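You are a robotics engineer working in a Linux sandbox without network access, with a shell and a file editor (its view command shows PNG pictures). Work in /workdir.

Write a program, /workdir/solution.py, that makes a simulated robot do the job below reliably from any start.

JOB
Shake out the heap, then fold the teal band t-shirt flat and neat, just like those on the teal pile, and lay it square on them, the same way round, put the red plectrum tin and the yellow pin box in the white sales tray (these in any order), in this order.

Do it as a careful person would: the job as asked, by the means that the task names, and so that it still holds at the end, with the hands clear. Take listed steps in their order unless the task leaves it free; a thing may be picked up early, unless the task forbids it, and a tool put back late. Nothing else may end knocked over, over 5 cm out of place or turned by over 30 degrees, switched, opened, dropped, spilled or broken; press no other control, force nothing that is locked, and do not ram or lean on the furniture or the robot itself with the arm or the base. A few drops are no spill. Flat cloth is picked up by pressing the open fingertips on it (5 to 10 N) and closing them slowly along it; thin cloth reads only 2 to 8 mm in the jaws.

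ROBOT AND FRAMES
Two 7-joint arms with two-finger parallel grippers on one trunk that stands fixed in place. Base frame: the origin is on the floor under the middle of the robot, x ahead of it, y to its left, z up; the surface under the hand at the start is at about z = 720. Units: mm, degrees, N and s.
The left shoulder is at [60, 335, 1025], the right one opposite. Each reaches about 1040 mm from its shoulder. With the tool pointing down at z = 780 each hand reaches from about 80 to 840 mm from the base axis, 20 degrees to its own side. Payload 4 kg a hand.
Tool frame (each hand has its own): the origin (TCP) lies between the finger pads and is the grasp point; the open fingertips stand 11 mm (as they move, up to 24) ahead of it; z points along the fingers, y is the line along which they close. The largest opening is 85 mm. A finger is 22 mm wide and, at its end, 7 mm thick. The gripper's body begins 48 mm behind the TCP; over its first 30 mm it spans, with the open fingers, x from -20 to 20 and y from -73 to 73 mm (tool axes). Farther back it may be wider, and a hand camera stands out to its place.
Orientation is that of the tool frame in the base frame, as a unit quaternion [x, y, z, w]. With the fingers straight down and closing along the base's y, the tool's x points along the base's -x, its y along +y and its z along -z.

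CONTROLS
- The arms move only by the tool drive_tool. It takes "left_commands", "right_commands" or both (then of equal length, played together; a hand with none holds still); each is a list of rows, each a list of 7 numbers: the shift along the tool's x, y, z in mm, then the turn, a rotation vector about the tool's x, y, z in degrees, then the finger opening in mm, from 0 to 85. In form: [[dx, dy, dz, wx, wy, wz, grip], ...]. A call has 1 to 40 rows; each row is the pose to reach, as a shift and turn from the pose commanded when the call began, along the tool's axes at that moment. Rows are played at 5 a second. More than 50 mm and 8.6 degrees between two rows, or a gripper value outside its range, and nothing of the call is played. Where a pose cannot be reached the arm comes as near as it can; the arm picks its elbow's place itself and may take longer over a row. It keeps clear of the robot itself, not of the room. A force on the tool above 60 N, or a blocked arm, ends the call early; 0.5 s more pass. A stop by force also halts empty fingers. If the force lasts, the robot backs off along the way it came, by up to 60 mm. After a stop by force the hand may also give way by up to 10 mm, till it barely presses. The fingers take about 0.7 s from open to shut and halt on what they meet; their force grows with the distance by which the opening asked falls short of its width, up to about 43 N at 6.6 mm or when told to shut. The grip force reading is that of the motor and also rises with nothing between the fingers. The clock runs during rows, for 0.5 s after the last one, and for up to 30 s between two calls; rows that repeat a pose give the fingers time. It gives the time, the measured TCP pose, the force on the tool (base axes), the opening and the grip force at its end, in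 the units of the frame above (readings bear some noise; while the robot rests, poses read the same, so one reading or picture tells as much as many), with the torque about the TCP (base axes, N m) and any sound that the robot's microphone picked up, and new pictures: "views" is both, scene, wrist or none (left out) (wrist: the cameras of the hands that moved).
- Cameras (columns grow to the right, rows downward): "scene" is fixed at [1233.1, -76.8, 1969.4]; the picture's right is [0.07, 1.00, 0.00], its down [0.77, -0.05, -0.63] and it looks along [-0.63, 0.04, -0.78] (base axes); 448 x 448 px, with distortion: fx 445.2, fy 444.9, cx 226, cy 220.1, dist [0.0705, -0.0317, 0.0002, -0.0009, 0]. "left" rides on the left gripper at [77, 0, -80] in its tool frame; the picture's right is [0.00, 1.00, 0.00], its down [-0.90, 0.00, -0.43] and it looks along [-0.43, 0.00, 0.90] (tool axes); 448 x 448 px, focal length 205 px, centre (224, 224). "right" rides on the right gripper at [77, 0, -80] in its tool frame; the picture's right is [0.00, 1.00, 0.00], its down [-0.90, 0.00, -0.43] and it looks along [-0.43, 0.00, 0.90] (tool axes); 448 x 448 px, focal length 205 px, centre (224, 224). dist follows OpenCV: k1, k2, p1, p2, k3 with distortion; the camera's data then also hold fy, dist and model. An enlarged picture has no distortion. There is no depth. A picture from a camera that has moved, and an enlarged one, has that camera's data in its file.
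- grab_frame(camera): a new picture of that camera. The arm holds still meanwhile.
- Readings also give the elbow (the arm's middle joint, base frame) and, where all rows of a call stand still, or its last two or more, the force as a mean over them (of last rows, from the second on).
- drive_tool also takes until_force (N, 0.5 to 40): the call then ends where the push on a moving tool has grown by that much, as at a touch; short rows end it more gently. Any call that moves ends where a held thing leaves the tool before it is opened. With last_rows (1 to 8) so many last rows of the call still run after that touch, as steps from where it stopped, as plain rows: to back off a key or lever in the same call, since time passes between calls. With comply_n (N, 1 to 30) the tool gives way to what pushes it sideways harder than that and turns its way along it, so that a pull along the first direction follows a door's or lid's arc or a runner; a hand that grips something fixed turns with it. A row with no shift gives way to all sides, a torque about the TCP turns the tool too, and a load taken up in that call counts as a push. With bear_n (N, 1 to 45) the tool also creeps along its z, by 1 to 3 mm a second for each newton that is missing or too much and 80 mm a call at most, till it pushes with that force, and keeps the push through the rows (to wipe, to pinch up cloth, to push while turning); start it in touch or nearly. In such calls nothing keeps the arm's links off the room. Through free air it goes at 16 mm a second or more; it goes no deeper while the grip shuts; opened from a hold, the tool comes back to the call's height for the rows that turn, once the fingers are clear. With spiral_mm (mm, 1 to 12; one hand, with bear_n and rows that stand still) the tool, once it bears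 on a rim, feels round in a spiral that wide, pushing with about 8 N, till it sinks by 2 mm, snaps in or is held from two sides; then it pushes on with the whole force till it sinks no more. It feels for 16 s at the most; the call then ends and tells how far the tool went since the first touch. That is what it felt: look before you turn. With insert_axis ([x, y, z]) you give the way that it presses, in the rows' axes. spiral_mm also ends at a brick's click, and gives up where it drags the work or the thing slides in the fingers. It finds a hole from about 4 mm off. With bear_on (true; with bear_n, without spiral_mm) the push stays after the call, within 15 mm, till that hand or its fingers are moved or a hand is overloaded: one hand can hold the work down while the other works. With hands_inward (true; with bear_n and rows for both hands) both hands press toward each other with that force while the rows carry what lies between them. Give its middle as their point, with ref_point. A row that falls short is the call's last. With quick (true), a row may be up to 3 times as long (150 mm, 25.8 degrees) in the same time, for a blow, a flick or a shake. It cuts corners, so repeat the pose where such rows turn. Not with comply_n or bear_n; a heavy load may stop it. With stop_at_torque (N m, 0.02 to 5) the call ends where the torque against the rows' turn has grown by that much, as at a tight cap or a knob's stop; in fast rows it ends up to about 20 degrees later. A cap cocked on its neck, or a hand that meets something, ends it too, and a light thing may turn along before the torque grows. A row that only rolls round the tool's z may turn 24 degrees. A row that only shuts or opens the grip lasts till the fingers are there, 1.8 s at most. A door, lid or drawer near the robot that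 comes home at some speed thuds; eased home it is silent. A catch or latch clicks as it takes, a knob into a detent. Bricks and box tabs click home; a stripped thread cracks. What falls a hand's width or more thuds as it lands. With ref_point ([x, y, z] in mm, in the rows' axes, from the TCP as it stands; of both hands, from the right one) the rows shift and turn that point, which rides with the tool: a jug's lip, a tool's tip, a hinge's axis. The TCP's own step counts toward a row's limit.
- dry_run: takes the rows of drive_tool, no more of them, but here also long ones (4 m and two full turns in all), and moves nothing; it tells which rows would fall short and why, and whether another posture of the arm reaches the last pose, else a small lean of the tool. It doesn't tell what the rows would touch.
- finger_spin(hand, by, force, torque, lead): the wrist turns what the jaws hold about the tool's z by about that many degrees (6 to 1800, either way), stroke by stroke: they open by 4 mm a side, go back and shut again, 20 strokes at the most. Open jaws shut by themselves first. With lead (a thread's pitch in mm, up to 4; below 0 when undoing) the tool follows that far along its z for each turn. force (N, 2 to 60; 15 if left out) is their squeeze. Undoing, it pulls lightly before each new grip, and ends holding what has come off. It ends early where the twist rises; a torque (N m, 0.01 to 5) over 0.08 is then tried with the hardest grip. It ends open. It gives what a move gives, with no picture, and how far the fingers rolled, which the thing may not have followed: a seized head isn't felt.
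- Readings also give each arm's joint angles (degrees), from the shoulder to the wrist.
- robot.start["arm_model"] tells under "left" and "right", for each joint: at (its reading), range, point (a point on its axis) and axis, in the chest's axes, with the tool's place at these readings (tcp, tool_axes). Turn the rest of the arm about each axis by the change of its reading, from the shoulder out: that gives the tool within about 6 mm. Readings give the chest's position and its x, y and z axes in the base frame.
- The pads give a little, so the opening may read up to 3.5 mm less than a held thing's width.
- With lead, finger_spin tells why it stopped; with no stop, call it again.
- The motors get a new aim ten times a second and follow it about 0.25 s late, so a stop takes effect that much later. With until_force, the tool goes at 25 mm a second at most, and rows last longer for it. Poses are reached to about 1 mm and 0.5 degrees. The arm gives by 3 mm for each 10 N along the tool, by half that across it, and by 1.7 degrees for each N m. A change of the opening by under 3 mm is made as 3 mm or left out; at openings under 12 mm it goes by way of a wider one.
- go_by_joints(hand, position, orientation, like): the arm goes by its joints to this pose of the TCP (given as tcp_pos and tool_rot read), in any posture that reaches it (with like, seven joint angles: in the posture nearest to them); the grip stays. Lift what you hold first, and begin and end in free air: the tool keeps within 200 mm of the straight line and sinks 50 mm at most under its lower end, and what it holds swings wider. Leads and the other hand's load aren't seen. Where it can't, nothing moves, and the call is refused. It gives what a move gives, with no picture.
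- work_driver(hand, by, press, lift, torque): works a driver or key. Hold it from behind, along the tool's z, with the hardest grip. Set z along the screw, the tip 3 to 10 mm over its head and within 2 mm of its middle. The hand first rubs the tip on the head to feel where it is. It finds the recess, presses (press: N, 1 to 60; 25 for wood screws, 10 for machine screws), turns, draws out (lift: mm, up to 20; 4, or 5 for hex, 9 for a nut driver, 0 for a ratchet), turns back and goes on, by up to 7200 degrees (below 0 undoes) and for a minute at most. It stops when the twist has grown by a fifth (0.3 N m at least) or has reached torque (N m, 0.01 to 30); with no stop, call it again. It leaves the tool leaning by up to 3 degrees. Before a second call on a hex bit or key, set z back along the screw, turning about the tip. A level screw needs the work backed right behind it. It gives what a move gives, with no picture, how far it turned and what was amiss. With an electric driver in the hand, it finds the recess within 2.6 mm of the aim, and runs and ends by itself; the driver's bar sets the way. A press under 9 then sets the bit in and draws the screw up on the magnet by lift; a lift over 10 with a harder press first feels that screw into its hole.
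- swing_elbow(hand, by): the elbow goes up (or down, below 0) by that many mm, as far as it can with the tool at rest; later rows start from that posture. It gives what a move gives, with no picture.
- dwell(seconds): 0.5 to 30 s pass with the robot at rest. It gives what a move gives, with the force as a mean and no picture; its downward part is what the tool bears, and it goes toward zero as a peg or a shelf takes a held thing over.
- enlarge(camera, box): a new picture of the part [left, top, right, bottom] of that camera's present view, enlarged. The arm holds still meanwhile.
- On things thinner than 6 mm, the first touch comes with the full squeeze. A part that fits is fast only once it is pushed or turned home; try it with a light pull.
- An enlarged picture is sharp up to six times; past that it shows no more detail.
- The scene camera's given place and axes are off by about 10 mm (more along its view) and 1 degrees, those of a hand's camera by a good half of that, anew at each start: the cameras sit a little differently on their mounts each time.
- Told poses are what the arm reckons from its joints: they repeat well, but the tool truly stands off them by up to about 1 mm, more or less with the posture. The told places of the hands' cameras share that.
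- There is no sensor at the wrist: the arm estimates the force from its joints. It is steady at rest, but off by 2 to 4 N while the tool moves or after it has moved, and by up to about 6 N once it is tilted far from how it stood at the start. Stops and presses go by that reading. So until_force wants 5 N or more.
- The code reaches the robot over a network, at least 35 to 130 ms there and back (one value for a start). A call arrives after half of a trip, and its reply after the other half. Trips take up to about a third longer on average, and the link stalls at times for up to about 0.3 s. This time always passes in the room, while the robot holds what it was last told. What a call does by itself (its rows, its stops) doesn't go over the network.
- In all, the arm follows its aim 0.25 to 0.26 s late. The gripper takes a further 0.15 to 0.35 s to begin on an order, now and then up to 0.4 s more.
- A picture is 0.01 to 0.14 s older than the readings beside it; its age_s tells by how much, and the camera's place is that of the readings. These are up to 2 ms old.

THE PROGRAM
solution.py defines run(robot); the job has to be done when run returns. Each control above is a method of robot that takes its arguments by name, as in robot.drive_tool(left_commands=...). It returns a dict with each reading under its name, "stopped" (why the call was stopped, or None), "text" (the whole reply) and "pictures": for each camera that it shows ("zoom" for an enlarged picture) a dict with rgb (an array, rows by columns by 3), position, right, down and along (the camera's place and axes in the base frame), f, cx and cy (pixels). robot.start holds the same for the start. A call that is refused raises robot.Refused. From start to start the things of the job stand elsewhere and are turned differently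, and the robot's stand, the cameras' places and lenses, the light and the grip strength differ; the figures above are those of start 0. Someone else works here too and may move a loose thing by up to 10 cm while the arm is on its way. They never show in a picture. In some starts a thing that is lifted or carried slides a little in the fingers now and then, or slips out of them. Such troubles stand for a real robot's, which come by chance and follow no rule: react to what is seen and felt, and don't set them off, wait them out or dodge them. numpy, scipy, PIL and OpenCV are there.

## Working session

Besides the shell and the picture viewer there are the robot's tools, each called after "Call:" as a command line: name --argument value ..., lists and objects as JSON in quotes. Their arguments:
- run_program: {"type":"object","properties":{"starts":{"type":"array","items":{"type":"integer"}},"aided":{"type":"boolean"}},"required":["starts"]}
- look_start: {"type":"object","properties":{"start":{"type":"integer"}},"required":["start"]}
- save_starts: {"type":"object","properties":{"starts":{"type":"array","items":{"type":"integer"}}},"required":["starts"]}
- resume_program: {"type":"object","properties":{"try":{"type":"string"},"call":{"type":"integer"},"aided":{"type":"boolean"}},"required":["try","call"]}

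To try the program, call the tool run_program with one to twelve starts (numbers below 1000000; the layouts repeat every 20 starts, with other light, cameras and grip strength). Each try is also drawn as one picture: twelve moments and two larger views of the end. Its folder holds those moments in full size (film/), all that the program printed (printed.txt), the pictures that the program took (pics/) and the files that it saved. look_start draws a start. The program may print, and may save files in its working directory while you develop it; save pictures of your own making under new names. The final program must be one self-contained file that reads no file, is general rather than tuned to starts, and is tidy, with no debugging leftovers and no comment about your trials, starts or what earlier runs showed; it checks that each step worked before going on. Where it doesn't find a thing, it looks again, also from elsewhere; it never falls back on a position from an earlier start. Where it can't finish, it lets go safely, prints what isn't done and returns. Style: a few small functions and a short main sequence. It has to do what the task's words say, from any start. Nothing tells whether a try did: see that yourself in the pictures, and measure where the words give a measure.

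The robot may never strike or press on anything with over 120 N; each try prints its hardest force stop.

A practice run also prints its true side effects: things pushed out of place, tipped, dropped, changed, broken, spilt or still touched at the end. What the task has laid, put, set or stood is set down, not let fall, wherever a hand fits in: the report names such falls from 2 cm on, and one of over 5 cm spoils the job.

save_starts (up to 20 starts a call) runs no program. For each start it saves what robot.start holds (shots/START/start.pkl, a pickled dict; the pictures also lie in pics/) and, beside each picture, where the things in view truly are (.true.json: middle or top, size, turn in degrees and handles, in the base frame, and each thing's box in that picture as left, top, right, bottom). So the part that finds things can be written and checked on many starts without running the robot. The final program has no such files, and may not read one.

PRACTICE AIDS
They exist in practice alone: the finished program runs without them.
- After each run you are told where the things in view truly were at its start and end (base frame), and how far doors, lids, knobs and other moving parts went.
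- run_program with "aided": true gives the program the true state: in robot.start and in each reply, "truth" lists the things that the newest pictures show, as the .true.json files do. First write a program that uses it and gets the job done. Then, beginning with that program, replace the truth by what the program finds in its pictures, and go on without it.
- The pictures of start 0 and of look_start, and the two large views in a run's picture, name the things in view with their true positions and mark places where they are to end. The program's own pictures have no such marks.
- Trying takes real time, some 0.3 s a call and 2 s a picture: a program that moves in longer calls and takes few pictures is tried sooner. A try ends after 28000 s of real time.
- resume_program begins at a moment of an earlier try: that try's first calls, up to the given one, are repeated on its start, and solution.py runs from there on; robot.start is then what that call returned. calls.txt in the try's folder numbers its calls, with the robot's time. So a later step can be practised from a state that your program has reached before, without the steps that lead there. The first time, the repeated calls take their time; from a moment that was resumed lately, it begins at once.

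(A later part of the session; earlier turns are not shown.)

View /workdir/v/b.png

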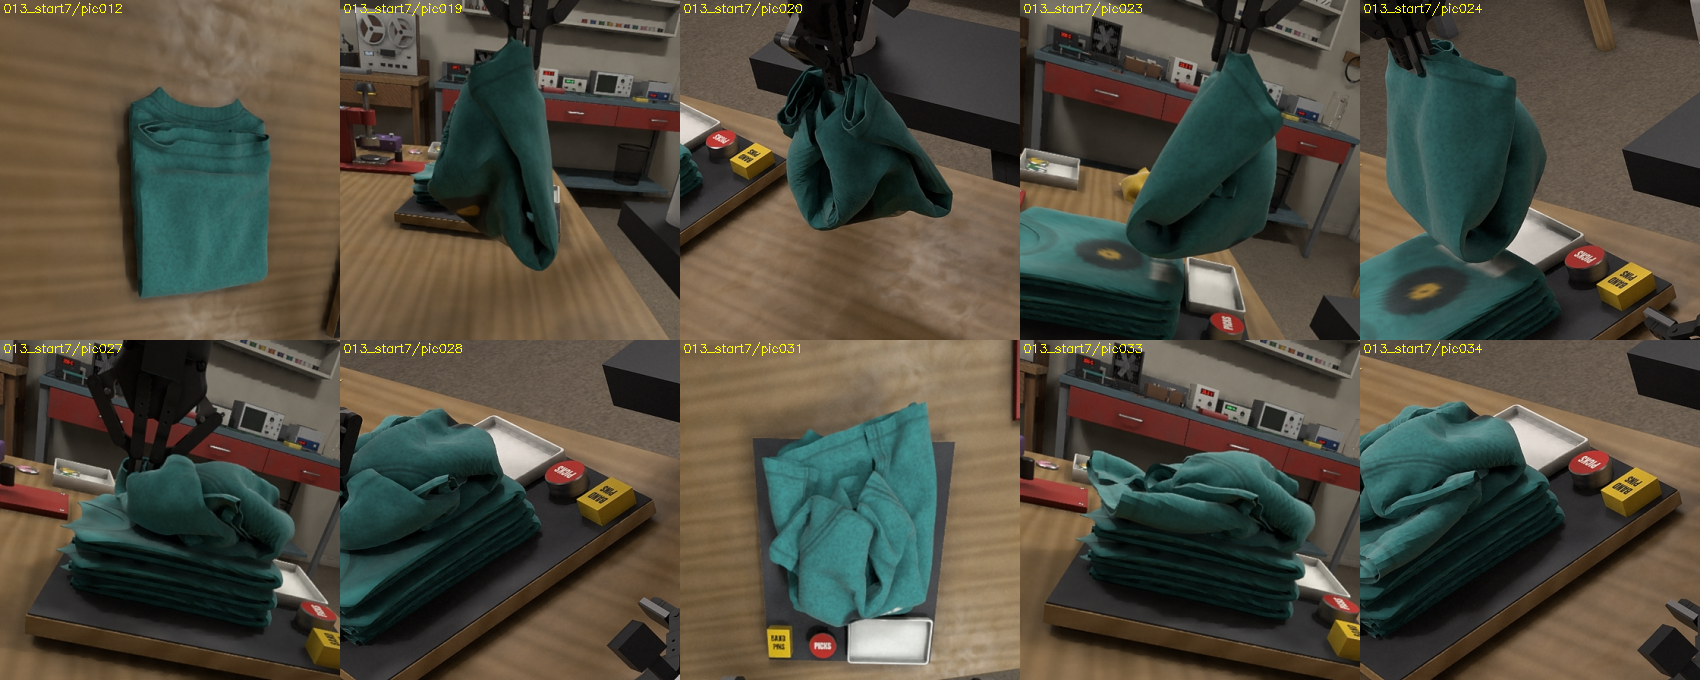

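```bash
cd /workdir; ls; ls dev; wc -l dev/*.py; cat dev/motion.py
```

```text
dev
pics
runs
shots
solution.py
start0
tmp
v
_state.py
build.sh
calib.py
cloth.py
dbg.py
dry.py
dry2.py
e1.py
e2.py
e3.py
e4.py
e5.py
e6.py
e7.py
fake.py
lg.py
lib0.py
mont.py
motion.py
off.py
pm.py
shape.py
state.py
survey1.py
survey2.py
survey3.py
t1.py
t2.py
t3.py
t4.py
t5.py
t6.py
vis.py
vision.py
    1 dev/_state.py
   41 dev/calib.py
  301 dev/cloth.py
   54 dev/dbg.py
   41 dev/dry.py
   17 dev/dry2.py
   13 dev/e1.py
   42 dev/e2.py
   44 dev/e3.py
   86 dev/e4.py
   27 dev/e5.py
   24 dev/e6.py
   19 dev/e7.py
   35 dev/fake.py
   10 dev/lg.py
   70 dev/lib0.py
   14 dev/mont.py
  167 dev/motion.py
   15 dev/off.py
    8 dev/pm.py
   92 dev/shape.py
    2 dev/state.py
   16 dev/survey1.py
   38 dev/survey2.py
   89 dev/survey3.py
   13 dev/t1.py
   10 dev/t2.py
   13 dev/t3.py
   27 dev/t4.py
    7 dev/t5.py
   19 dev/t6.py
   22 dev/vis.py
  127 dev/vision.py
 1504 total
from itertools import combinations, product

import cv2
import numpy as np
from scipy import ndimage, optimize
from scipy.spatial.transform import Rotation

HANDS = ("left", "right")
SIDE = {"left": 1, "right": -1}
OTHER = {"left": "right", "right": "left"}
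UPPER_ARM, FOREARM, HAND_LENGTH = 421.0, 314.0, 334.0
TIPS = np.array([0.0, 0.0, 24.0])
LONGEST_REACH = 712.0
TABLE_GUESS = 720.0


class Trouble(Exception):
    """A step did not work."""


def unit(v):
    v = np.asarray(v, float)
    return v / max(np.linalg.norm(v), 1e-9)


def heading(degrees):
    return np.array([np.cos(np.radians(degrees)), np.sin(np.radians(degrees))])


def bearing(v):
    return float(np.degrees(np.arctan2(v[1], v[0])))


def wrap(degrees):
    return (degrees + 180.0) % 360.0 - 180.0


def leftward(v):
    return np.array([-v[1], v[0]])


def at(xy, z):
    return np.array([xy[0], xy[1], z], float)


def tool_rotation(yaw, lean):
    """Fingers down, turned by yaw, then leaning so that they point toward lean (degrees, as a level vector)."""
    return (Rotation.from_rotvec([lean[1], -lean[0], 0], degrees=True)
            * Rotation.from_euler("yz", [180, yaw], degrees=True))


def finger_axis(lean):
    angle = np.radians(np.hypot(*lean))
    return at(unit(lean) * np.sin(angle), -np.cos(angle))


class Pose:
    """The place of the shut fingertips, yaw, lean and opening. What is None is kept; the lean is then chosen by reach."""

    def __init__(self, place=None, yaw=None, lean=None, grip=None, step=110.0):
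        self.place, self.yaw, self.lean, self.grip, self.step = place, yaw, lean, grip, step


class Arms:
    """Moves both hands through poses given in the base frame."""

    def __init__(self, robot):
        self.robot, self.reading = robot, dict(robot.start)
        model, pictures = START(robot)["arm_model"], START(robot)["pictures"]
        self.lens = {h: dict(focal=pictures[h]["f"], middle=np.array([pictures[h]["cx"], pictures[h]["cy"]]),
                             size=len(pictures[h]["rgb"])) for h in HANDS}
        chest, axes = np.array(self.reading["chest position"]), np.array(self.reading["chest axes"])
        self.shoulder = {h: chest + np.array(model[h]["point"][1]) @ axes for h in HANDS}
        self.grip = {h: 85.0 if self.opening(h) > 15 else 0.0 for h in HANDS}

    def opening(self, hand):
        return self.reading[hand + "_opening"]

    def rotation(self, hand):
        return Rotation.from_quat(self.reading[hand + "_tool_rot"])

    def place(self, hand):
        return self.reading[hand + "_tcp_pos"] + self.rotation(hand).apply(TIPS)

    def outward(self, hand, place):
        return unit(np.asarray(place)[:2] - self.shoulder[hand][:2])

    def pose(self, hand):
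        rotation = self.rotation(hand)
        z = rotation.apply([0, 0, 1])
        lean = unit(z[:2]) * np.degrees(np.arccos(np.clip(-z[2], -1, 1)))
        yaw = bearing((rotation.inv() * tool_rotation(0, lean)).apply([1, 0, 0]))
        middle = bearing(self.outward(hand, self.place(hand))) + SIDE[hand] * (180 - self.reading[hand + "_joint angles"][6])
        return Pose(self.place(hand), middle + wrap(yaw - middle), lean, self.grip[hand])

    def easy_yaw(self, hand, place, closing=None):
        """The yaw that has the camera on the far side and, if given, the fingers closing along that level line."""
        middle = bearing(self.outward(hand, place)) + SIDE[hand] * 180
        return middle if closing is None else middle + (bearing(closing) - 90 - middle + 90) % 180 - 90

    def reaches(self, hand, place, lean):
        axis = finger_axis(lean)
        arm = place - HAND_LENGTH * axis - self.shoulder[hand]
        span = np.linalg.norm(arm)
        if not 280 < span < LONGEST_REACH:
            return False
        elbow_gain = np.arccos((span ** 2 + FOREARM ** 2 - UPPER_ARM ** 2) / (2 * span * FOREARM))
        return np.degrees(np.arccos(arm @ axis / span) - 0.5 * elbow_gain) < 106

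    def least_lean(self, hand, place, way=None, lean=(0, 0), most=100):
        """The lean, with as little added along way as brings place into reach; None if none does."""
        way = self.outward(hand, place) if way is None else way
        for extra in sorted(range(-min(most, 30), most + 1), key=abs):
            if self.reaches(hand, place, lean + extra * way):
                return lean + extra * way
        return None

    def complete(self, hand, goal, before):
        place = before.place if goal.place is None else np.asarray(goal.place, float)
        lean = goal.lean if goal.lean is not None else before.lean if goal.place is None else np.zeros(2)
        leans = (self.least_lean(hand, place, lean=share * np.asarray(lean, float), most=most) for share, most in ((1, 45), (0.5, 45), (0, 100)))
        lean = next((found for found in leans if found is not None), None)
        if lean is None:
            raise Trouble(f"the {hand} hand does not reach {place.round()}")
        return Pose(place, before.yaw if goal.yaw is None else goal.yaw, lean,
                    before.grip if goal.grip is None else goal.grip, goal.step)

    def between(self, hand, a, b, share):
        place, lean = a.place + share * (b.place - a.place), a.lean + share * (b.lean - a.lean)
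        eased = self.least_lean(hand, place, lean=lean)
        return Pose(place, a.yaw + share * (b.yaw - a.yaw), lean if eased is None else eased, b.grip)

    def move(self, goals, turn=20.0, **options):
        """Takes each hand through its list of poses, both in step."""
        now = {h: self.pose(h) for h in goals}
        paths = {h: [] for h in goals}
        for k in range(max(map(len, goals.values()))):
            aim = {h: self.complete(h, g[k] if k < len(g) else Pose(), now[h]) for h, g in goals.items()}
            count = int(np.ceil(max(max(np.linalg.norm(aim[h].place - now[h].place) / aim[h].step, 1,
                                        np.hypot(aim[h].yaw - now[h].yaw, np.linalg.norm(aim[h].lean - now[h].lean)) / turn)
                                    for h in goals)))
            for h in goals:
                paths[h] += [self.between(h, now[h], aim[h], (i + 1) / count) for i in range(count)]
            now = aim
        return self.play(paths, **options)

    def play(self, paths, **options):
        if not any(k in options for k in ("bear_n", "until_force")):
            options["quick"] = True
        for first in range(0, max(map(len, paths.values())), 40):
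            rows = {}
            for hand, path in paths.items():
                back, origin = self.rotation(hand).inv(), self.reading[hand + "_tcp_pos"]
                part = path[first:first + 40]
                rows[hand + "_commands"] = [[*back.apply(p.place - TIPS[2] * finger_axis(p.lean) - origin).tolist(),
                                             *(back * tool_rotation(p.yaw, p.lean)).as_rotvec(degrees=True).tolist(),
                                             float(p.grip)] for p in part]
                self.grip[hand] = part[-1].grip
            reply = self.robot.drive_tool(views="none", **rows, **options)
            self.reading.update(reply)
            if reply["stopped"] and "until_force" not in options:
                raise Trouble(reply["stopped"])
        if options.get("quick"):
            for hand, path in paths.items():
                if np.linalg.norm(self.place(hand) - path[-1].place) > 15:
                    raise Trouble(f"the {hand} hand fell short of {path[-1].place.round()}")
        return reply
```

```bash
cd /workdir; cat dev/cloth.py
```

```text
# ---------------------------------------------------------------- handling cloth

PINCH_WIDTH = 36.0


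class Job:
    """What the steps share: arms, cameras, the table and the place on it where the hem is to lie."""

    def __init__(self, arms, eyes, bench, heap, pile):
        self.arms, self.eyes, self.bench, self.heap, self.pile = arms, eyes, bench, heap, pile
        self.work = work_place(arms, bench)

    def look(self, middle=None, radius=340, hands=HANDS, height=3):
        middle = self.work.spot(200, 0) if middle is None else middle
        views = look_down(self.eyes, self.bench.above(middle, 0), self.bench.left, radius, hands)
        return Outline(views, self.bench, middle, height)

    def rest(self, hand):
        return [Pose(self.arms.place(hand) + [0, 0, 60]), rest_pose(self.arms, hand, self.bench.z)]


def work_place(arms, bench):
    """The frame at the hem that leaves the flat shirt the most room within easy reach."""
    rim = np.array([(0, 170), (120, 170), (250, 170), (255, 205), (295, 230), (335, 250), (350, 210), (370, 170), (400, 110)])
    rim = np.vstack([rim, rim * [1, -1]])

    def cost(frame):
        places = frame.spot(*rim.T)
        crowding = np.maximum(0, 45 - bench.lookup(bench.gaps, places)) * (1 + 2 * bench.lookup(bench.board, places))
        spans = np.array([np.linalg.norm(frame.spot([20, 320], SIDE[h] * np.array([140, 215])) - arms.shoulder[h][:2], axis=1)
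                          for h in HANDS])
        return (np.sqrt(np.mean(crowding ** 2)) + 0.15 * max(0, spans.max() - 720) + 0.5 * max(0, 320 - spans.min())
                + 0.02 * bench.depth(frame.origin))

    return min((Frame(bench.spot(depth, side), bench.ahead) for depth in range(35, 200, 15) for side in range(-150, 151, 10)), key=cost)


def pinch_pose(job, hand, place, closing, width=PINCH_WIDTH):
    """The pose on the table that closes most nearly along that line, leans least and keeps clear of things."""
    arms, choices = job.arms, []
    for turn in range(-120, 121, 5):
        yaw = arms.easy_yaw(hand, place, closing) + turn
        lean = arms.least_lean(hand, job.bench.above(place, 0), -heading(yaw), most=55)
        if lean is not None:
            fingers = job.bench.clearance([place + way * (width / 2 + 8) * heading(yaw + 90) for way in (-1, 0, 1)])
            camera = job.bench.lookup(job.bench.board, np.array([place - 80 * heading(yaw)]))[0]
            cost = abs((turn + 90) % 180 - 90) + 0.7 * np.hypot(*lean) + 4 * max(0, 20 - fingers) + 60 * camera + 0.01 * abs(turn)
            choices.append((cost, Pose(job.bench.above(place, tip_drop(lean)), yaw, lean, width)))
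    if not choices:
        raise Trouble(f"the {hand} hand does not reach the cloth")
    return min(choices, key=lambda choice: choice[0])[1]


def pinch(job, poses, thickness=3.0, holding=(), inward=None):
    """Presses the open fingertips on the cloth and closes them slowly along it; the finger toward inward stays put."""
    arms = job.arms
    goals = {h: [Pose(p.place + [0, 0, rise], p.yaw, p.lean, p.grip) for rise in (70, thickness)] for h, p in poses.items()}
    arms.move({**{h: job.rest(h) for h in HANDS if h not in holding}, **goals})
    for _ in range(3):
        reply = arms.play({h: [arms.pose(h)] * 3 for h in poses}, bear_n=8)
        if min(reply[h + "_ft_force"][2] for h in poses) > 3:
            break
    paths = {}
    for hand in poses:
        p = arms.pose(hand)
        start, closing = p.place, heading(p.yaw + 90)
        shift = closing * (0 if inward is None else closing @ inward[hand]) / 2
        openings = [*np.linspace(p.grip, 13, 6)[1:], 0, 0, 0, 0]
        gone = [0, *(p.grip - np.array(openings[:5])), p.grip - 8, p.grip - 4, p.grip - 4]
        paths[hand] = [Pose(start + at(k % 2 * heading(p.yaw) + gone[k] * shift, 0), p.yaw, p.lean, opening) for k, opening in enumerate(openings)]
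    arms.play(paths, bear_n=8)
    check_hold(arms, poses)


def check_hold(arms, hands):
    for hand in hands:
        if arms.opening(hand) < 0.8:
            raise Trouble(f"the {hand} hand holds no cloth")


def let_go(job, ways, width=PINCH_WIDTH):
    """Opens the hands and draws each away along its way, then up."""
    goals = {}
    for hand, way in ways.items():
        p = job.arms.pose(hand)
        goals[hand] = [Pose(grip=width), Pose(), Pose(p.place + at(way, 0), None, p.lean, step=25),
                       Pose(p.place + at(1.3 * np.asarray(way), 80), None, p.lean)]
    job.arms.move(goals)


def shake(job, hands, way):
    rests = {h: job.arms.pose(h) for h in hands}
    job.arms.move({h: [Pose(p.place + share * np.asarray(way), None, p.lean) for share in (1, 1, -1, -1, 1, 1, -1, -1, 0, 0)]
                   for h, p in rests.items()})
    check_hold(job.arms, hands)


def take_heap(job, hand):
    """Takes hold of the heap's top, a little lower each time the fingers come up empty."""
    arms, bench = job.arms, job.bench
    for height in (60, 40, 20, 5):
        job.heap = job.look(job.heap, 200, [hand], 45).points.mean(axis=0)
        place = bench.above(job.heap, height)
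        arms.move({hand: [Pose(place + [0, 0, 90], grip=50), Pose(place)] + [Pose(place - [0, 0, k], grip=0) for k in range(1, 6)]})
        if arms.opening(hand) > 0.8:
            return
    raise Trouble("the heap could not be taken up")


def string_out(job, hand, length):
    """Lifts the shirt by one hand, shakes it and draws it out along the table; the other hand takes the trailing tip."""
    arms, bench, other = job.arms, job.bench, OTHER[hand]
    middle = Frame(bench.spot(135, (job.work.origin - bench.origin) @ bench.left + 70 * np.sign((job.heap - job.pile) @ bench.left)), bench.ahead)
    start, end = (middle.spot(0, way * SIDE[hand] * (length / 2 - 20)) for way in (-1, 1))
    lifted = bench.above(start + 0.15 * (end - start), length + 20)
    arms.move({hand: [Pose(arms.place(hand) + [0, 0, 0.4 * length], step=60), Pose(lifted, arms.easy_yaw(hand, lifted), step=80)],
               other: job.rest(other)})
    shake(job, [hand], [0, 0, 35])
    arms.move({hand: [Pose(bench.above(start + 0.15 * (end - start), 0.85 * length), step=60),
                      Pose(bench.above(end, 25), arms.easy_yaw(hand, end), step=60)]})
    check_hold(arms, [hand])
    outline = job.look(start + 0.2 * (end - start), 230, [other], 8)
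    corner, inward = outline.tip(lambda points: np.linalg.norm(points - end, axis=1))
    pinch(job, {other: pinch_pose(job, other, corner + 18 * inward, leftward(inward))}, 6, holding=[hand])


def spread(job):
    """Lifts the shirt stretched between both hands, shakes it and draws it onto the table, away from the robot."""
    arms, bench = job.arms, job.bench
    half = 0.49 * np.linalg.norm(arms.place("left")[:2] - arms.place("right")[:2])

    def both(along, height, step=60):
        places = {h: bench.above(job.work.spot(along, SIDE[h] * half), height) for h in HANDS}
        return {h: Pose(p, arms.easy_yaw(h, p, bench.left), -15 * SIDE[h] * bench.left, step=step) for h, p in places.items()}

    move_both(arms, {h: Pose(arms.place(h) + [0, 0, 150], step=50) for h in HANDS}, both(20, 400))
    shake(job, HANDS, at(45 * bench.ahead, 0))
    move_both(arms, both(-50, 330), both(370, 60))
    check_hold(arms, HANDS)
    let_go(job, {h: np.zeros(2) for h in HANDS})


def move_both(arms, *stages):
    arms.move({h: [stage[h] for stage in stages] for h in HANDS})


def lay_from_hem(job, outline, hem):
    """Lifts the shirt by the corners of its hem and lays it out flat toward the robot."""
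    arms, bench, poses = job.arms, job.bench, {}
    for hand in HANDS:
        corner, _ = outline.tip(lambda p: hem.local(p) @ [-1, SIDE[hand]] - 1000 * (hem.local(p)[:, 0] > 120))
        poses[hand] = pinch_pose(job, hand, corner + 13 * hem.axis - 16 * SIDE[hand] * hem.left, hem.left)
    pinch(job, poses)
    line = poses["left"].place[:2] - poses["right"].place[:2]
    half, turn = np.linalg.norm(line) / 2, wrap(bearing(job.work.left) - bearing(line))

    def both(along, height, tilt=0, step=60):
        return {h: Pose(bench.above(job.work.spot(along, SIDE[h] * half), height), poses[h].yaw + turn, tilt * job.work.axis, step=step)
                for h in HANDS}

    farthest = max(along for along in range(200, 471, 10)
                   if all(arms.least_lean(h, p.place, most=85) is not None for h, p in both(along, 450).items()))
    move_both(arms, {h: Pose(arms.place(h) + at(60 * hem.axis, 120), step=50) for h in HANDS}, both(farthest - 60, 450),
              both(farthest, 450, step=20), *[both(farthest, 450)] * 3, both(farthest - 10, 425, step=30),
              both(95, 62, 25), both(37, 8, 25, 25))
    check_hold(arms, HANDS)
    let_go(job, {h: -30 * job.work.axis for h in HANDS})


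def flaws(outline, frame):
    """How far the outline falls short of the flat shirt's at collar, sides and hem, and how much of each sleeve is missing."""
    parts = {"collar": [(1, 0), (8, 40), (0, 60), (-15, 94)], "sides": [(a, HALF_WIDTH) for a in (-190, -260, -330)],
             "hem": [(HEM, b) for b in (0, 50, 100, 130)], "sleeves": [(-75, 200), (-110, 210), (-150, 190)]}
    return {name: -outline.depth_in(frame.spot(*np.vstack([spots, np.multiply(spots, [1, -1])]).T)).round() for name, spots in parts.items()}


def lay_flat(job):
    first = min(HANDS, key=lambda h: -SIDE[h] * (job.heap - job.pile) @ job.bench.left)
    take_heap(job, first)
    string_out(job, first, 340)
    let_go(job, {first: np.zeros(2)})
    string_out(job, OTHER[first], 540)
    spread(job)
    lays = 0
    for _ in range(4):
        outline = job.look()
        likeness, hem = outline.hem(job.bench.ahead)
        log("likeness", round(likeness, 2), "print", outline.print_shows, "hem", hem.origin.round(), round(bearing(hem.axis)))
        if likeness > 0.91:
            frame = outline.shirt_frame(hem)
            short = flaws(outline, frame)
            log({k: v.tolist() for k, v in short.items()})
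            if lays >= 2 or lays and max(short["collar"].max(), short["sides"].max(), short["hem"].max() - 10) < 14:
                return outline, frame
            lay_from_hem(job, outline, hem)
            lays += 1
        else:
            apex = outline.tip(lambda p: -job.bench.depth(p))
            end = outline.tip(lambda p: np.linalg.norm(p - apex[0], axis=1))
            ends = sorted((apex, end), key=lambda tip: -tip[0] @ job.bench.left)
            pinch(job, {h: pinch_pose(job, h, corner + 18 * inward, leftward(inward)) for h, (corner, inward) in zip(HANDS, ends)}, 5)
            spread(job)
    raise Trouble("the shirt would not lie flat")


# ---------------------------------------------------------------- folding

def turn_over(job, hands, line, way, tops, tilt, sweep):
    """Carries pinched edges in an arc over the fold line (a point on it) and lays them down beyond, at heights tops."""
    arms, goals = job.arms, {}
    for hand in hands:
        p = arms.pose(hand)
        flap = (line - p.place[:2]) @ way
        goals[hand] = [Pose(p.place + at((flap - 4) * (1 - np.cos(a)) * way, 0.7 * flap * np.sin(a) + tops[hand] * np.sin(a / 2)),
                            p.yaw, p.lean - tilt * a / np.pi * way, step=40) for a in np.linspace(0, np.pi, 9)[1:]]
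    arms.move(goals)
    check_hold(arms, hands)
    snap(job)
    ends = {h: arms.pose(h) for h in hands}
    arms.move({h: [Pose(grip=24), Pose(), Pose(), Pose(p.place + at(sweep * way, 5), None, p.lean, step=12),
                   Pose(p.place + at((sweep + 30) * way, 70), None, p.lean, step=40)] for h, p in ends.items()})


def edge_along(outline, start, way):
    """The last place on the cloth, going from start along way."""
    places = start + np.outer(np.arange(0, 300.0), way)
    return places[np.argmax(outline.depth_in(places) < 0)]


def fold_side(job, outline, frame, half, hand):
    """Folds over the side next to hand: that hand takes the sleeve, the other one the corner of the hem."""
    outward, width, across = SIDE[hand] * frame.left, VARIANT["width"], VARIANT["across"]
    inset = width / 2 - 4 if across else 12
    sleeve = edge_along(outline, frame.spot(-95, SIDE[hand] * 110), outward) - inset * outward
    while job.bench.clearance(sleeve + 26 * outward) < 18:
        sleeve = sleeve - 5 * outward
    end = edge_along(outline, frame.spot(-300, SIDE[hand] * 110), -frame.axis)
    corner = edge_along(outline, end + 24 * frame.axis, outward) - inset * outward
    places = {hand: sleeve, OTHER[hand]: corner}
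    poses = {h: pinch_pose(job, h, p, outward if across else frame.axis, width) for h, p in places.items()}
    pinch(job, poses, inward={hand: -outward - (not across) * frame.axis, OTHER[hand]: -outward + (not across) * frame.axis})
    snap(job)
    turn_over(job, HANDS, frame.spot(0, SIDE[hand] * half), -outward, {hand: 14 if hand == "left" else 24, OTHER[hand]: 10}, VARIANT["tilt"], VARIANT["sweep"])


def fold_sides(job, outline, frame, half):
    for hand in HANDS:
        fold_side(job, outline, frame, half, hand)
        if hand == "left":
            outline = job.look()


def fold_in_half(job, frame):
    arms = job.arms
    outline = job.look(frame.spot(-200, 0), 270)
    strip, size = box_round(outline.points, frame.axis, 10)
    log("strip", size.round(), frame.local(strip.origin).round(), round(wrap(bearing(strip.axis) - bearing(frame.axis)), 1))
    poses, width = {}, VARIANT["hem_width"]
    for hand in HANDS:
        place = edge_along(outline, strip.spot(-100, SIDE[hand] * 60), -strip.axis) + (width / 2 - 4) * strip.axis
        lean = -15 * SIDE[hand] * strip.left
        poses[hand] = Pose(job.bench.above(place, tip_drop(lean)), bearing(strip.axis) + SIDE[hand] * 270, lean, width)
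    pinch(job, poses, 6, inward={h: strip.axis for h in HANDS})
    spans = [np.linalg.norm(strip.spot(size[0] / 2, SIDE[h] * 62) - arms.shoulder[h][:2]) for h in HANDS]
    pull = max(p for p in range(0, 210, 10) if p == 0 or p < max(spans) - 700 and all(
        arms.reaches(h, q.place - at(p * strip.axis, -25), q.lean) for h, q in poses.items()))
    if pull:
        arms.move({h: [Pose(arms.place(h) - at(pull * strip.axis, -6), p.yaw, p.lean, step=25)] for h, p in poses.items()})
        strip = Frame(strip.spot(-pull, 0), strip.axis)
    turn_over(job, HANDS, strip.spot(-10, 0), strip.axis, {h: 18 for h in HANDS}, VARIANT["hem_tilt"], VARIANT["hem_sweep"])
    return Frame(strip.spot(size[0] / 4, 0), strip.axis)


def stack(job, packet, pile, top):
    """Takes the folded shirt by collar and hem together, turns it round and lays it face up on the pile."""
    arms, hand, width = job.arms, "right", VARIANT["wide"]
    outline = job.look(packet.origin, 200, height=10)
    packet, size = box_round(outline.points, packet.axis)
    log("packet", size.round(), packet.origin.round(), round(bearing(packet.axis), 1))
    neck = edge_along(Outline(outline.views, job.bench, packet.origin), packet.origin, packet.axis)
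    place = neck - (width / 2 + 13) * packet.axis
    log("neck", neck.round())
    pinch(job, {hand: Pose(job.bench.above(place, 0), bearing(packet.axis) - 90, -5 * packet.axis, width)}, 6, inward={hand: -packet.axis})
    held, fold = arms.pose(hand), packet.spot(-size[0] / 2 + 10, 0)
    hang = np.linalg.norm(held.place[:2] - fold) + 10
    yaw = held.yaw - 180 + wrap(bearing(pile.axis) - bearing(packet.axis))
    near = at(pile.spot(-size[0] / 2 + 12, 0), top + hang + 40)
    rise = [Pose(job.bench.above(fold + (hang - 15) * np.cos(a) * packet.axis, 8 + (hang - 15) * np.sin(a)), step=30) for a in np.radians([20, 45, 70, 90])]
    arms.move({hand: rise + [Pose(at(fold, near[2]), step=30)]})
    watch(job, at(fold, near[2] - 90))
    arms.move({hand: [Pose(near, yaw, step=40), Pose(), Pose(), Pose()]}, turn=12)
    watch(job, near - [0, 0, 90])
    arc = [Pose(at(near[:2] + (hang - 18) * np.sin(a) * pile.axis, top + 18 + (hang - 22) * np.cos(a) ** 1.3), step=20) for a in np.radians([0, 15, 35, 60, 89])]
    arms.move({hand: arc})
    check_hold(arms, [hand])
    watch(job, at(pile.origin, top + 20))
    end = arms.pose(hand)
    arms.move({hand: [Pose(grip=26), Pose(), Pose(), Pose(end.place + at(VARIANT["sweep_end"] * pile.axis, 5), None, end.lean, step=12),
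                      Pose(end.place + at((VARIANT["sweep_end"] + 30) * pile.axis, 70), None, end.lean, step=40)]})
```

```bash
cd /workdir; cat dev/vision.py dev/calib.py dev/shape.py
```

```text
# ---------------------------------------------------------------- pictures

CAMERA_IN_TOOL = np.array([77.0, 0.0, -80.0]) - TIPS
CAMERA_AXES_IN_TOOL = np.array([[0, 1, 0], [-0.9026, 0, -0.4305], [-0.4305, 0, 0.9026]])
CELL = 2.0


class View:
    """A picture with its camera. The mount's error (shift in mm, turn in degrees, tool axes) is taken out."""

    def __init__(self, picture, hand=None, tool=None, mount=np.zeros(6)):
        self.picture, self.rgb, self.hand, self.tool = picture, picture["rgb"], hand, tool
        self.focal, self.middle = picture["f"], np.array([picture["cx"], picture["cy"]]) - 0.5
        self.correct(mount)

    def correct(self, mount):
        self.origin = np.array(self.picture["position"], float)
        self.axes = np.array([self.picture[k] for k in ("right", "down", "along")], float)
        if self.tool is not None:
            self.origin = self.origin + self.tool.apply(mount[:3])
            self.axes = Rotation.from_rotvec(self.tool.apply(mount[3:]), degrees=True).apply(self.axes)

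    def pixels(self, points):
        seen = (points - self.origin) @ self.axes.T
        return self.middle + self.focal * seen[..., :2] / np.maximum(seen[..., 2:], 1e-3)

    def rays(self, pixels):
        flat = (np.asarray(pixels, float) - self.middle) / self.focal
        return np.concatenate([flat, np.ones_like(flat[..., :1])], axis=-1) @ self.axes

    def on_level(self, pixels, z):
        rays = self.rays(pixels)
        return self.origin[:2] + rays[..., :2] * (z - self.origin[2]) / rays[..., 2:]

    def from_above(self, grid, z):
        """The picture laid on the grid at height z, and where it is neither cut off nor hidden by the fingers."""
        points = np.dstack([grid.points, np.full(grid.points.shape[:2], z)]).astype(np.float32)
        pixels = self.pixels(points).astype(np.float32)
        shown = ((pixels > 0) & (pixels < np.array(self.rgb.shape[1::-1]) - 1)).all(axis=-1)
        if self.tool is not None:
            right, down, along = np.moveaxis((points - self.origin) @ self.tool.apply(CAMERA_AXES_IN_TOOL).T, -1, 0)
            shown &= (down < 0.1 * along) | ((np.abs(right) < 0.25 * along) & (down < 0.6 * along))
        return cv2.remap(self.rgb, pixels, None, cv2.INTER_LINEAR), shown


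class Grid:
    """A square of level cells; rows run along ahead, columns to its left."""

    def __init__(self, middle, half, ahead=(1.0, 0.0), cell=CELL):
        self.cell, self.axes = cell, np.array([ahead, leftward(ahead)], float)
        self.corner = np.asarray(middle, float)[:2] - half * self.axes.sum(axis=0)
        self.points = self.place(np.moveaxis(np.indices((int(2 * half / cell),) * 2), 0, -1))

    def place(self, cells):
        return self.corner + np.asarray(cells) * self.cell @ self.axes

    def cells(self, places):
        return (np.asarray(places) - self.corner) @ self.axes.T / self.cell


def channels(rgb):
    return np.moveaxis(cv2.GaussianBlur(rgb, (3, 3), 0.7).astype(np.float32), -1, 0)


def is_teal(rgb):
    r, g, b = channels(rgb)
    return (g - r > 0.1 * (g + r) + 3) & (b < 1.3 * g) & (b > 0.6 * g)


def is_wood(rgb):
    r, g, b = channels(rgb)
    return (r - b > 0.12 * (r + b)) & (r > 0.95 * g) & (g > 0.52 * r) & (b > 0.22 * r) & (r > 45)


def disc(radius):
    return cv2.getStructuringElement(cv2.MORPH_ELLIPSE, (2 * int(radius) + 1,) * 2)


def morph(mask, how, radius):
    return cv2.morphologyEx(mask.astype(np.uint8), how, disc(radius)) > 0


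def blobs(mask, least):
    """The connected parts with at least so many cells, holes filled, the largest first."""
    count, labels, stats, _ = cv2.connectedComponentsWithStats(mask.astype(np.uint8))
    order = [i for i in np.argsort(-stats[:, cv2.CC_STAT_AREA]) if i and stats[i, cv2.CC_STAT_AREA] >= least]
    return [ndimage.binary_fill_holes(labels == i) for i in order]


class Eyes:
    """Aims the hand cameras and takes their pictures."""

    def __init__(self, arms):
        self.arms, self.mount = arms, {h: np.zeros(6) for h in HANDS}

    def view(self, hand, picture):
        return View(picture, hand, self.arms.rotation(hand), self.mount[hand])

    def whole(self, hand):
        return self.view(hand, self.arms.robot.grab_frame(camera=hand)["pictures"][hand])

    def close_up(self, hand, target, radius):
        tool = self.arms.rotation(hand)
        rim = np.array([target + at(radius * heading(a), 0) for a in range(0, 360, 30)])
        seen = tool.inv().apply(rim - self.arms.place(hand)) - CAMERA_IN_TOOL
        seen = seen @ CAMERA_AXES_IN_TOOL.T
        lens = self.arms.lens[hand]
        pixels = lens["middle"] + lens["focal"] * seen[:, :2] / np.maximum(seen[:, 2:], 1)
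        side = int(np.clip(np.ptp(pixels, axis=0).max(), lens["size"] / 6, lens["size"]))
        corner = np.clip((pixels.min(axis=0) + pixels.max(axis=0) - side) / 2, 0, lens["size"] - side).astype(int)
        reply = self.arms.robot.enlarge(camera=hand, box=[*corner.tolist(), *(corner + side).tolist()])
        return self.view(hand, reply["pictures"]["zoom"])

    def aim(self, hand, target, offset, yaw):
        """The pose with the camera at target + offset, or as near as the arm gets, looking at target."""
        camera = target + np.asarray(offset, float)
        inward = -at(self.arms.outward(hand, camera), 0)
        for back, up in sorted(product(range(-100, 500, 20), range(-100, 201, 20)), key=lambda s: np.hypot(*s)):
            spot = camera + back * inward + [0, 0, up]
            sight = unit(target - spot)
            lean = unit(sight[:2]) * np.degrees(np.arccos(-sight[2])) - 7 * heading(yaw)
            place = spot - tool_rotation(yaw, lean).apply(CAMERA_IN_TOOL)
            if self.arms.reaches(hand, place, lean):
                return Pose(place, yaw, lean, 85)
        raise Trouble(f"the {hand} camera cannot be aimed at {target.round()}")


def shared_marks(first, second, grid, z):
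    """Pixels of the same marks in two views, and for those on bare wood the direction across its grain (else zero)."""
    maps, usable, wood = [], True, True
    for view in (first, second):
        rgb, shown = view.from_above(grid, z)
        tone = np.log(channels(rgb).sum(axis=0) + 20)
        maps.append(np.clip(128 + 500 * (tone - cv2.GaussianBlur(tone, (0, 0), 8)), 0, 255).astype(np.uint8))
        usable, wood = usable & morph(shown, cv2.MORPH_ERODE, 10), wood & morph(is_wood(rgb), cv2.MORPH_ERODE, 10)
    marks = cv2.goodFeaturesToTrack(maps[0], 300, 0.001, 12, mask=usable.astype(np.uint8), blockSize=9)
    if marks is None:
        return np.zeros((3, 0, 2))
    there, found, _ = cv2.calcOpticalFlowPyrLK(*maps, marks, None, winSize=(21, 21))
    back = cv2.calcOpticalFlowPyrLK(*maps[::-1], there, None, winSize=(21, 21))[0]
    marks, there, back = (cells[:, 0, ::-1] for cells in (marks, there, back))
    index = tuple(marks.astype(int).T)
    across = wood[index][:, None] * cv2.cornerEigenValsAndVecs(maps[0], 21, 5)[index][:, [3, 2]]
    good = (found[:, 0] > 0) & (np.linalg.norm(back - marks, axis=1) < 0.3)
    good &= np.abs(((there - marks) * across).sum(axis=1)) * grid.cell < 26
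    places = [np.insert(grid.place(cells[good]), 2, z, axis=1) for cells in (marks, there)]
    return first.pixels(places[0]), second.pixels(places[1]), across[good] @ grid.axes


def mount_errors(pairs, table):
    """The errors of both camera mounts that make the rays to shared marks meet, those on wood at the table."""
    def misfit(errors, slack):
        mounts, gaps = dict(zip(HANDS, errors.reshape(2, 6))), [errors / likely]
        for first, second, here, there, across in pairs:
            for view in (first, second):
                view.correct(mounts[view.hand])
            apart = ((first.on_level(here, table) - second.on_level(there, table)) * across).sum(axis=1)
            normal = np.cross(first.rays(here), second.rays(there))
            skew = normal @ (second.origin - first.origin) / np.linalg.norm(normal, axis=1)
            gaps.append(np.arctan(np.where(across.any(axis=1), apart, skew) / slack))
        return np.concatenate(gaps)

    errors, likely = np.zeros(12), np.tile([5, 5, 5, 0.5, 0.5, 0.5], 2)
    for slack in (10, 4, 2):
        errors = optimize.least_squares(misfit, errors, args=(slack,), max_nfev=12).x
    return dict(zip(HANDS, errors.reshape(2, 6)))


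# ---------------------------------------------------------------- the shirt's outline

HALF_SHIRT = np.array([(1, 0), (8, 30), (15, 44), (1, 60), (-31, 128), (-85, 250), (-171, 198), (-161, 157), (-420, 156), (-420, 0)], float)
SHIRT = np.vstack([HALF_SHIRT, HALF_SHIRT[-2:0:-1] * [1, -1]])
HEM, HALF_WIDTH = -420.0, 156.0


class Frame:
    """A level frame: places are told by their distance along its axis and to the left of that."""

    def __init__(self, origin, axis):
        self.origin, self.axis, self.left = np.asarray(origin, float), unit(axis), leftward(unit(axis))

    def spot(self, along, side):
        return self.origin + np.multiply.outer(along, self.axis) + np.multiply.outer(side, self.left)

    def local(self, places):
        return (np.asarray(places)[..., :2] - self.origin) @ np.array([self.axis, self.left]).T


class Outline:
    """The shirt as seen from above."""

    def __init__(self, views, bench, middle, height=3):
        self.grid, self.views = Grid(middle, 480, bench.ahead), views
        allowed = (bench.depth(self.grid.points) > 0) & (bench.lookup(bench.board, self.grid.points) < 0.5)
        cloth, bare, printed = False, False, []
        for view in views:
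            rgb, shown = view.from_above(self.grid, bench.z + height)
            teal = is_teal(rgb) & shown & allowed
            filled = ndimage.binary_fill_holes(morph(teal, cv2.MORPH_CLOSE, 2))
            cloth, bare = cloth | filled, bare | (shown & ~filled)
            printed.append(np.sum(filled & ~teal & (rgb[..., 0] > 0.9 * rgb[..., 1])) * CELL ** 2)
        parts = blobs(morph(cloth & ~bare, cv2.MORPH_OPEN, 1), 5000 / CELL ** 2)
        if not parts:
            raise Trouble("the shirt is not in sight")
        self.mask = min(parts, key=lambda part: np.linalg.norm(self.grid.points[part].mean(axis=0) - middle))
        self.points, self.print_shows = self.grid.points[self.mask], max(printed) > 1500
        self.inside = CELL * (ndimage.distance_transform_edt(self.mask) - ndimage.distance_transform_edt(~self.mask))

    def depth_in(self, places):
        return ndimage.map_coordinates(self.inside, np.moveaxis(self.grid.cells(places), -1, 0), order=1, mode="nearest")

    def tip(self, score):
        """The point of the cloth that scores highest, and the direction from there into the cloth."""
        corner = self.points[np.argmax(score(self.points))]
        return corner, unit(self.points[np.linalg.norm(self.points - corner, axis=1) < 50].mean(axis=0) - corner)

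    def hem(self, ahead):
        """The frame at the middle of the near end, its width, and how nearly that end has the shape of the shirt's hem."""
        fits = []
        for turn in range(-40, 41):
            frame = Frame(np.zeros(2), heading(bearing(ahead) + turn))
            along, side = frame.local(self.points[::3]).T
            end = np.percentile(along, 0.5)
            band = side[along < end + 140]
            low, high = np.percentile(band, [1, 99])
            filled = 3 * len(band) * CELL ** 2 / (140 * max(high - low + 6, 2 * HALF_WIDTH - 20))
            fits.append((filled * min(1, (2 * HALF_WIDTH + 20) / (high - low)), Frame(frame.spot(end, (low + high) / 2), frame.axis)))
        return max(fits, key=lambda fit: fit[0])

    def shirt_frame(self, hem):
        """The frame at the neck in which the flat shirt fits this outline best."""
        rim = np.vstack([np.linspace(a, b, int(np.linalg.norm(b - a) / 8) + 1, endpoint=False)
                         for a, b in zip(SHIRT, np.roll(SHIRT, -1, axis=0))])
        rim = rim[(np.abs(rim[:, 1]) < 170) & (rim[:, 0] > HEM + 30)]

        def placed(p):
            return Frame(p[:2], heading(p[2]))

        fit = np.array([*hem.spot(-HEM - 10, 0), bearing(hem.axis)])
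        for slack in (30, 10, 4):
            fit = optimize.least_squares(lambda p: np.arctan(self.depth_in(placed(p).spot(*rim.T)) / slack), fit,
                                         diff_step=None, x_scale=[1, 1, 0.3], max_nfev=25).x
        return placed(fit)

    def reach(self, frame, along, side):
        """How far the cloth extends to one side of the frame's axis, at that distance along it."""
        a, b = frame.local(self.points).T
        return (side * b[np.abs(a - along) < 6]).max(initial=0)


def box_round(points, axis, play=20):
    """The frame at the middle of the tightest box round the points that lies near axis, and its length and width."""
    boxes = []
    for turn in np.arange(-play, play + 0.1, 0.5):
        frame = Frame(np.zeros(2), heading(bearing(axis) + turn))
        low, high = np.percentile(frame.local(points), [1, 99], axis=0)
        boxes.append((Frame(frame.spot(*(low + high) / 2), frame.axis), (high - low) / 0.98))
    return min(boxes, key=lambda box: box[1].prod())
```

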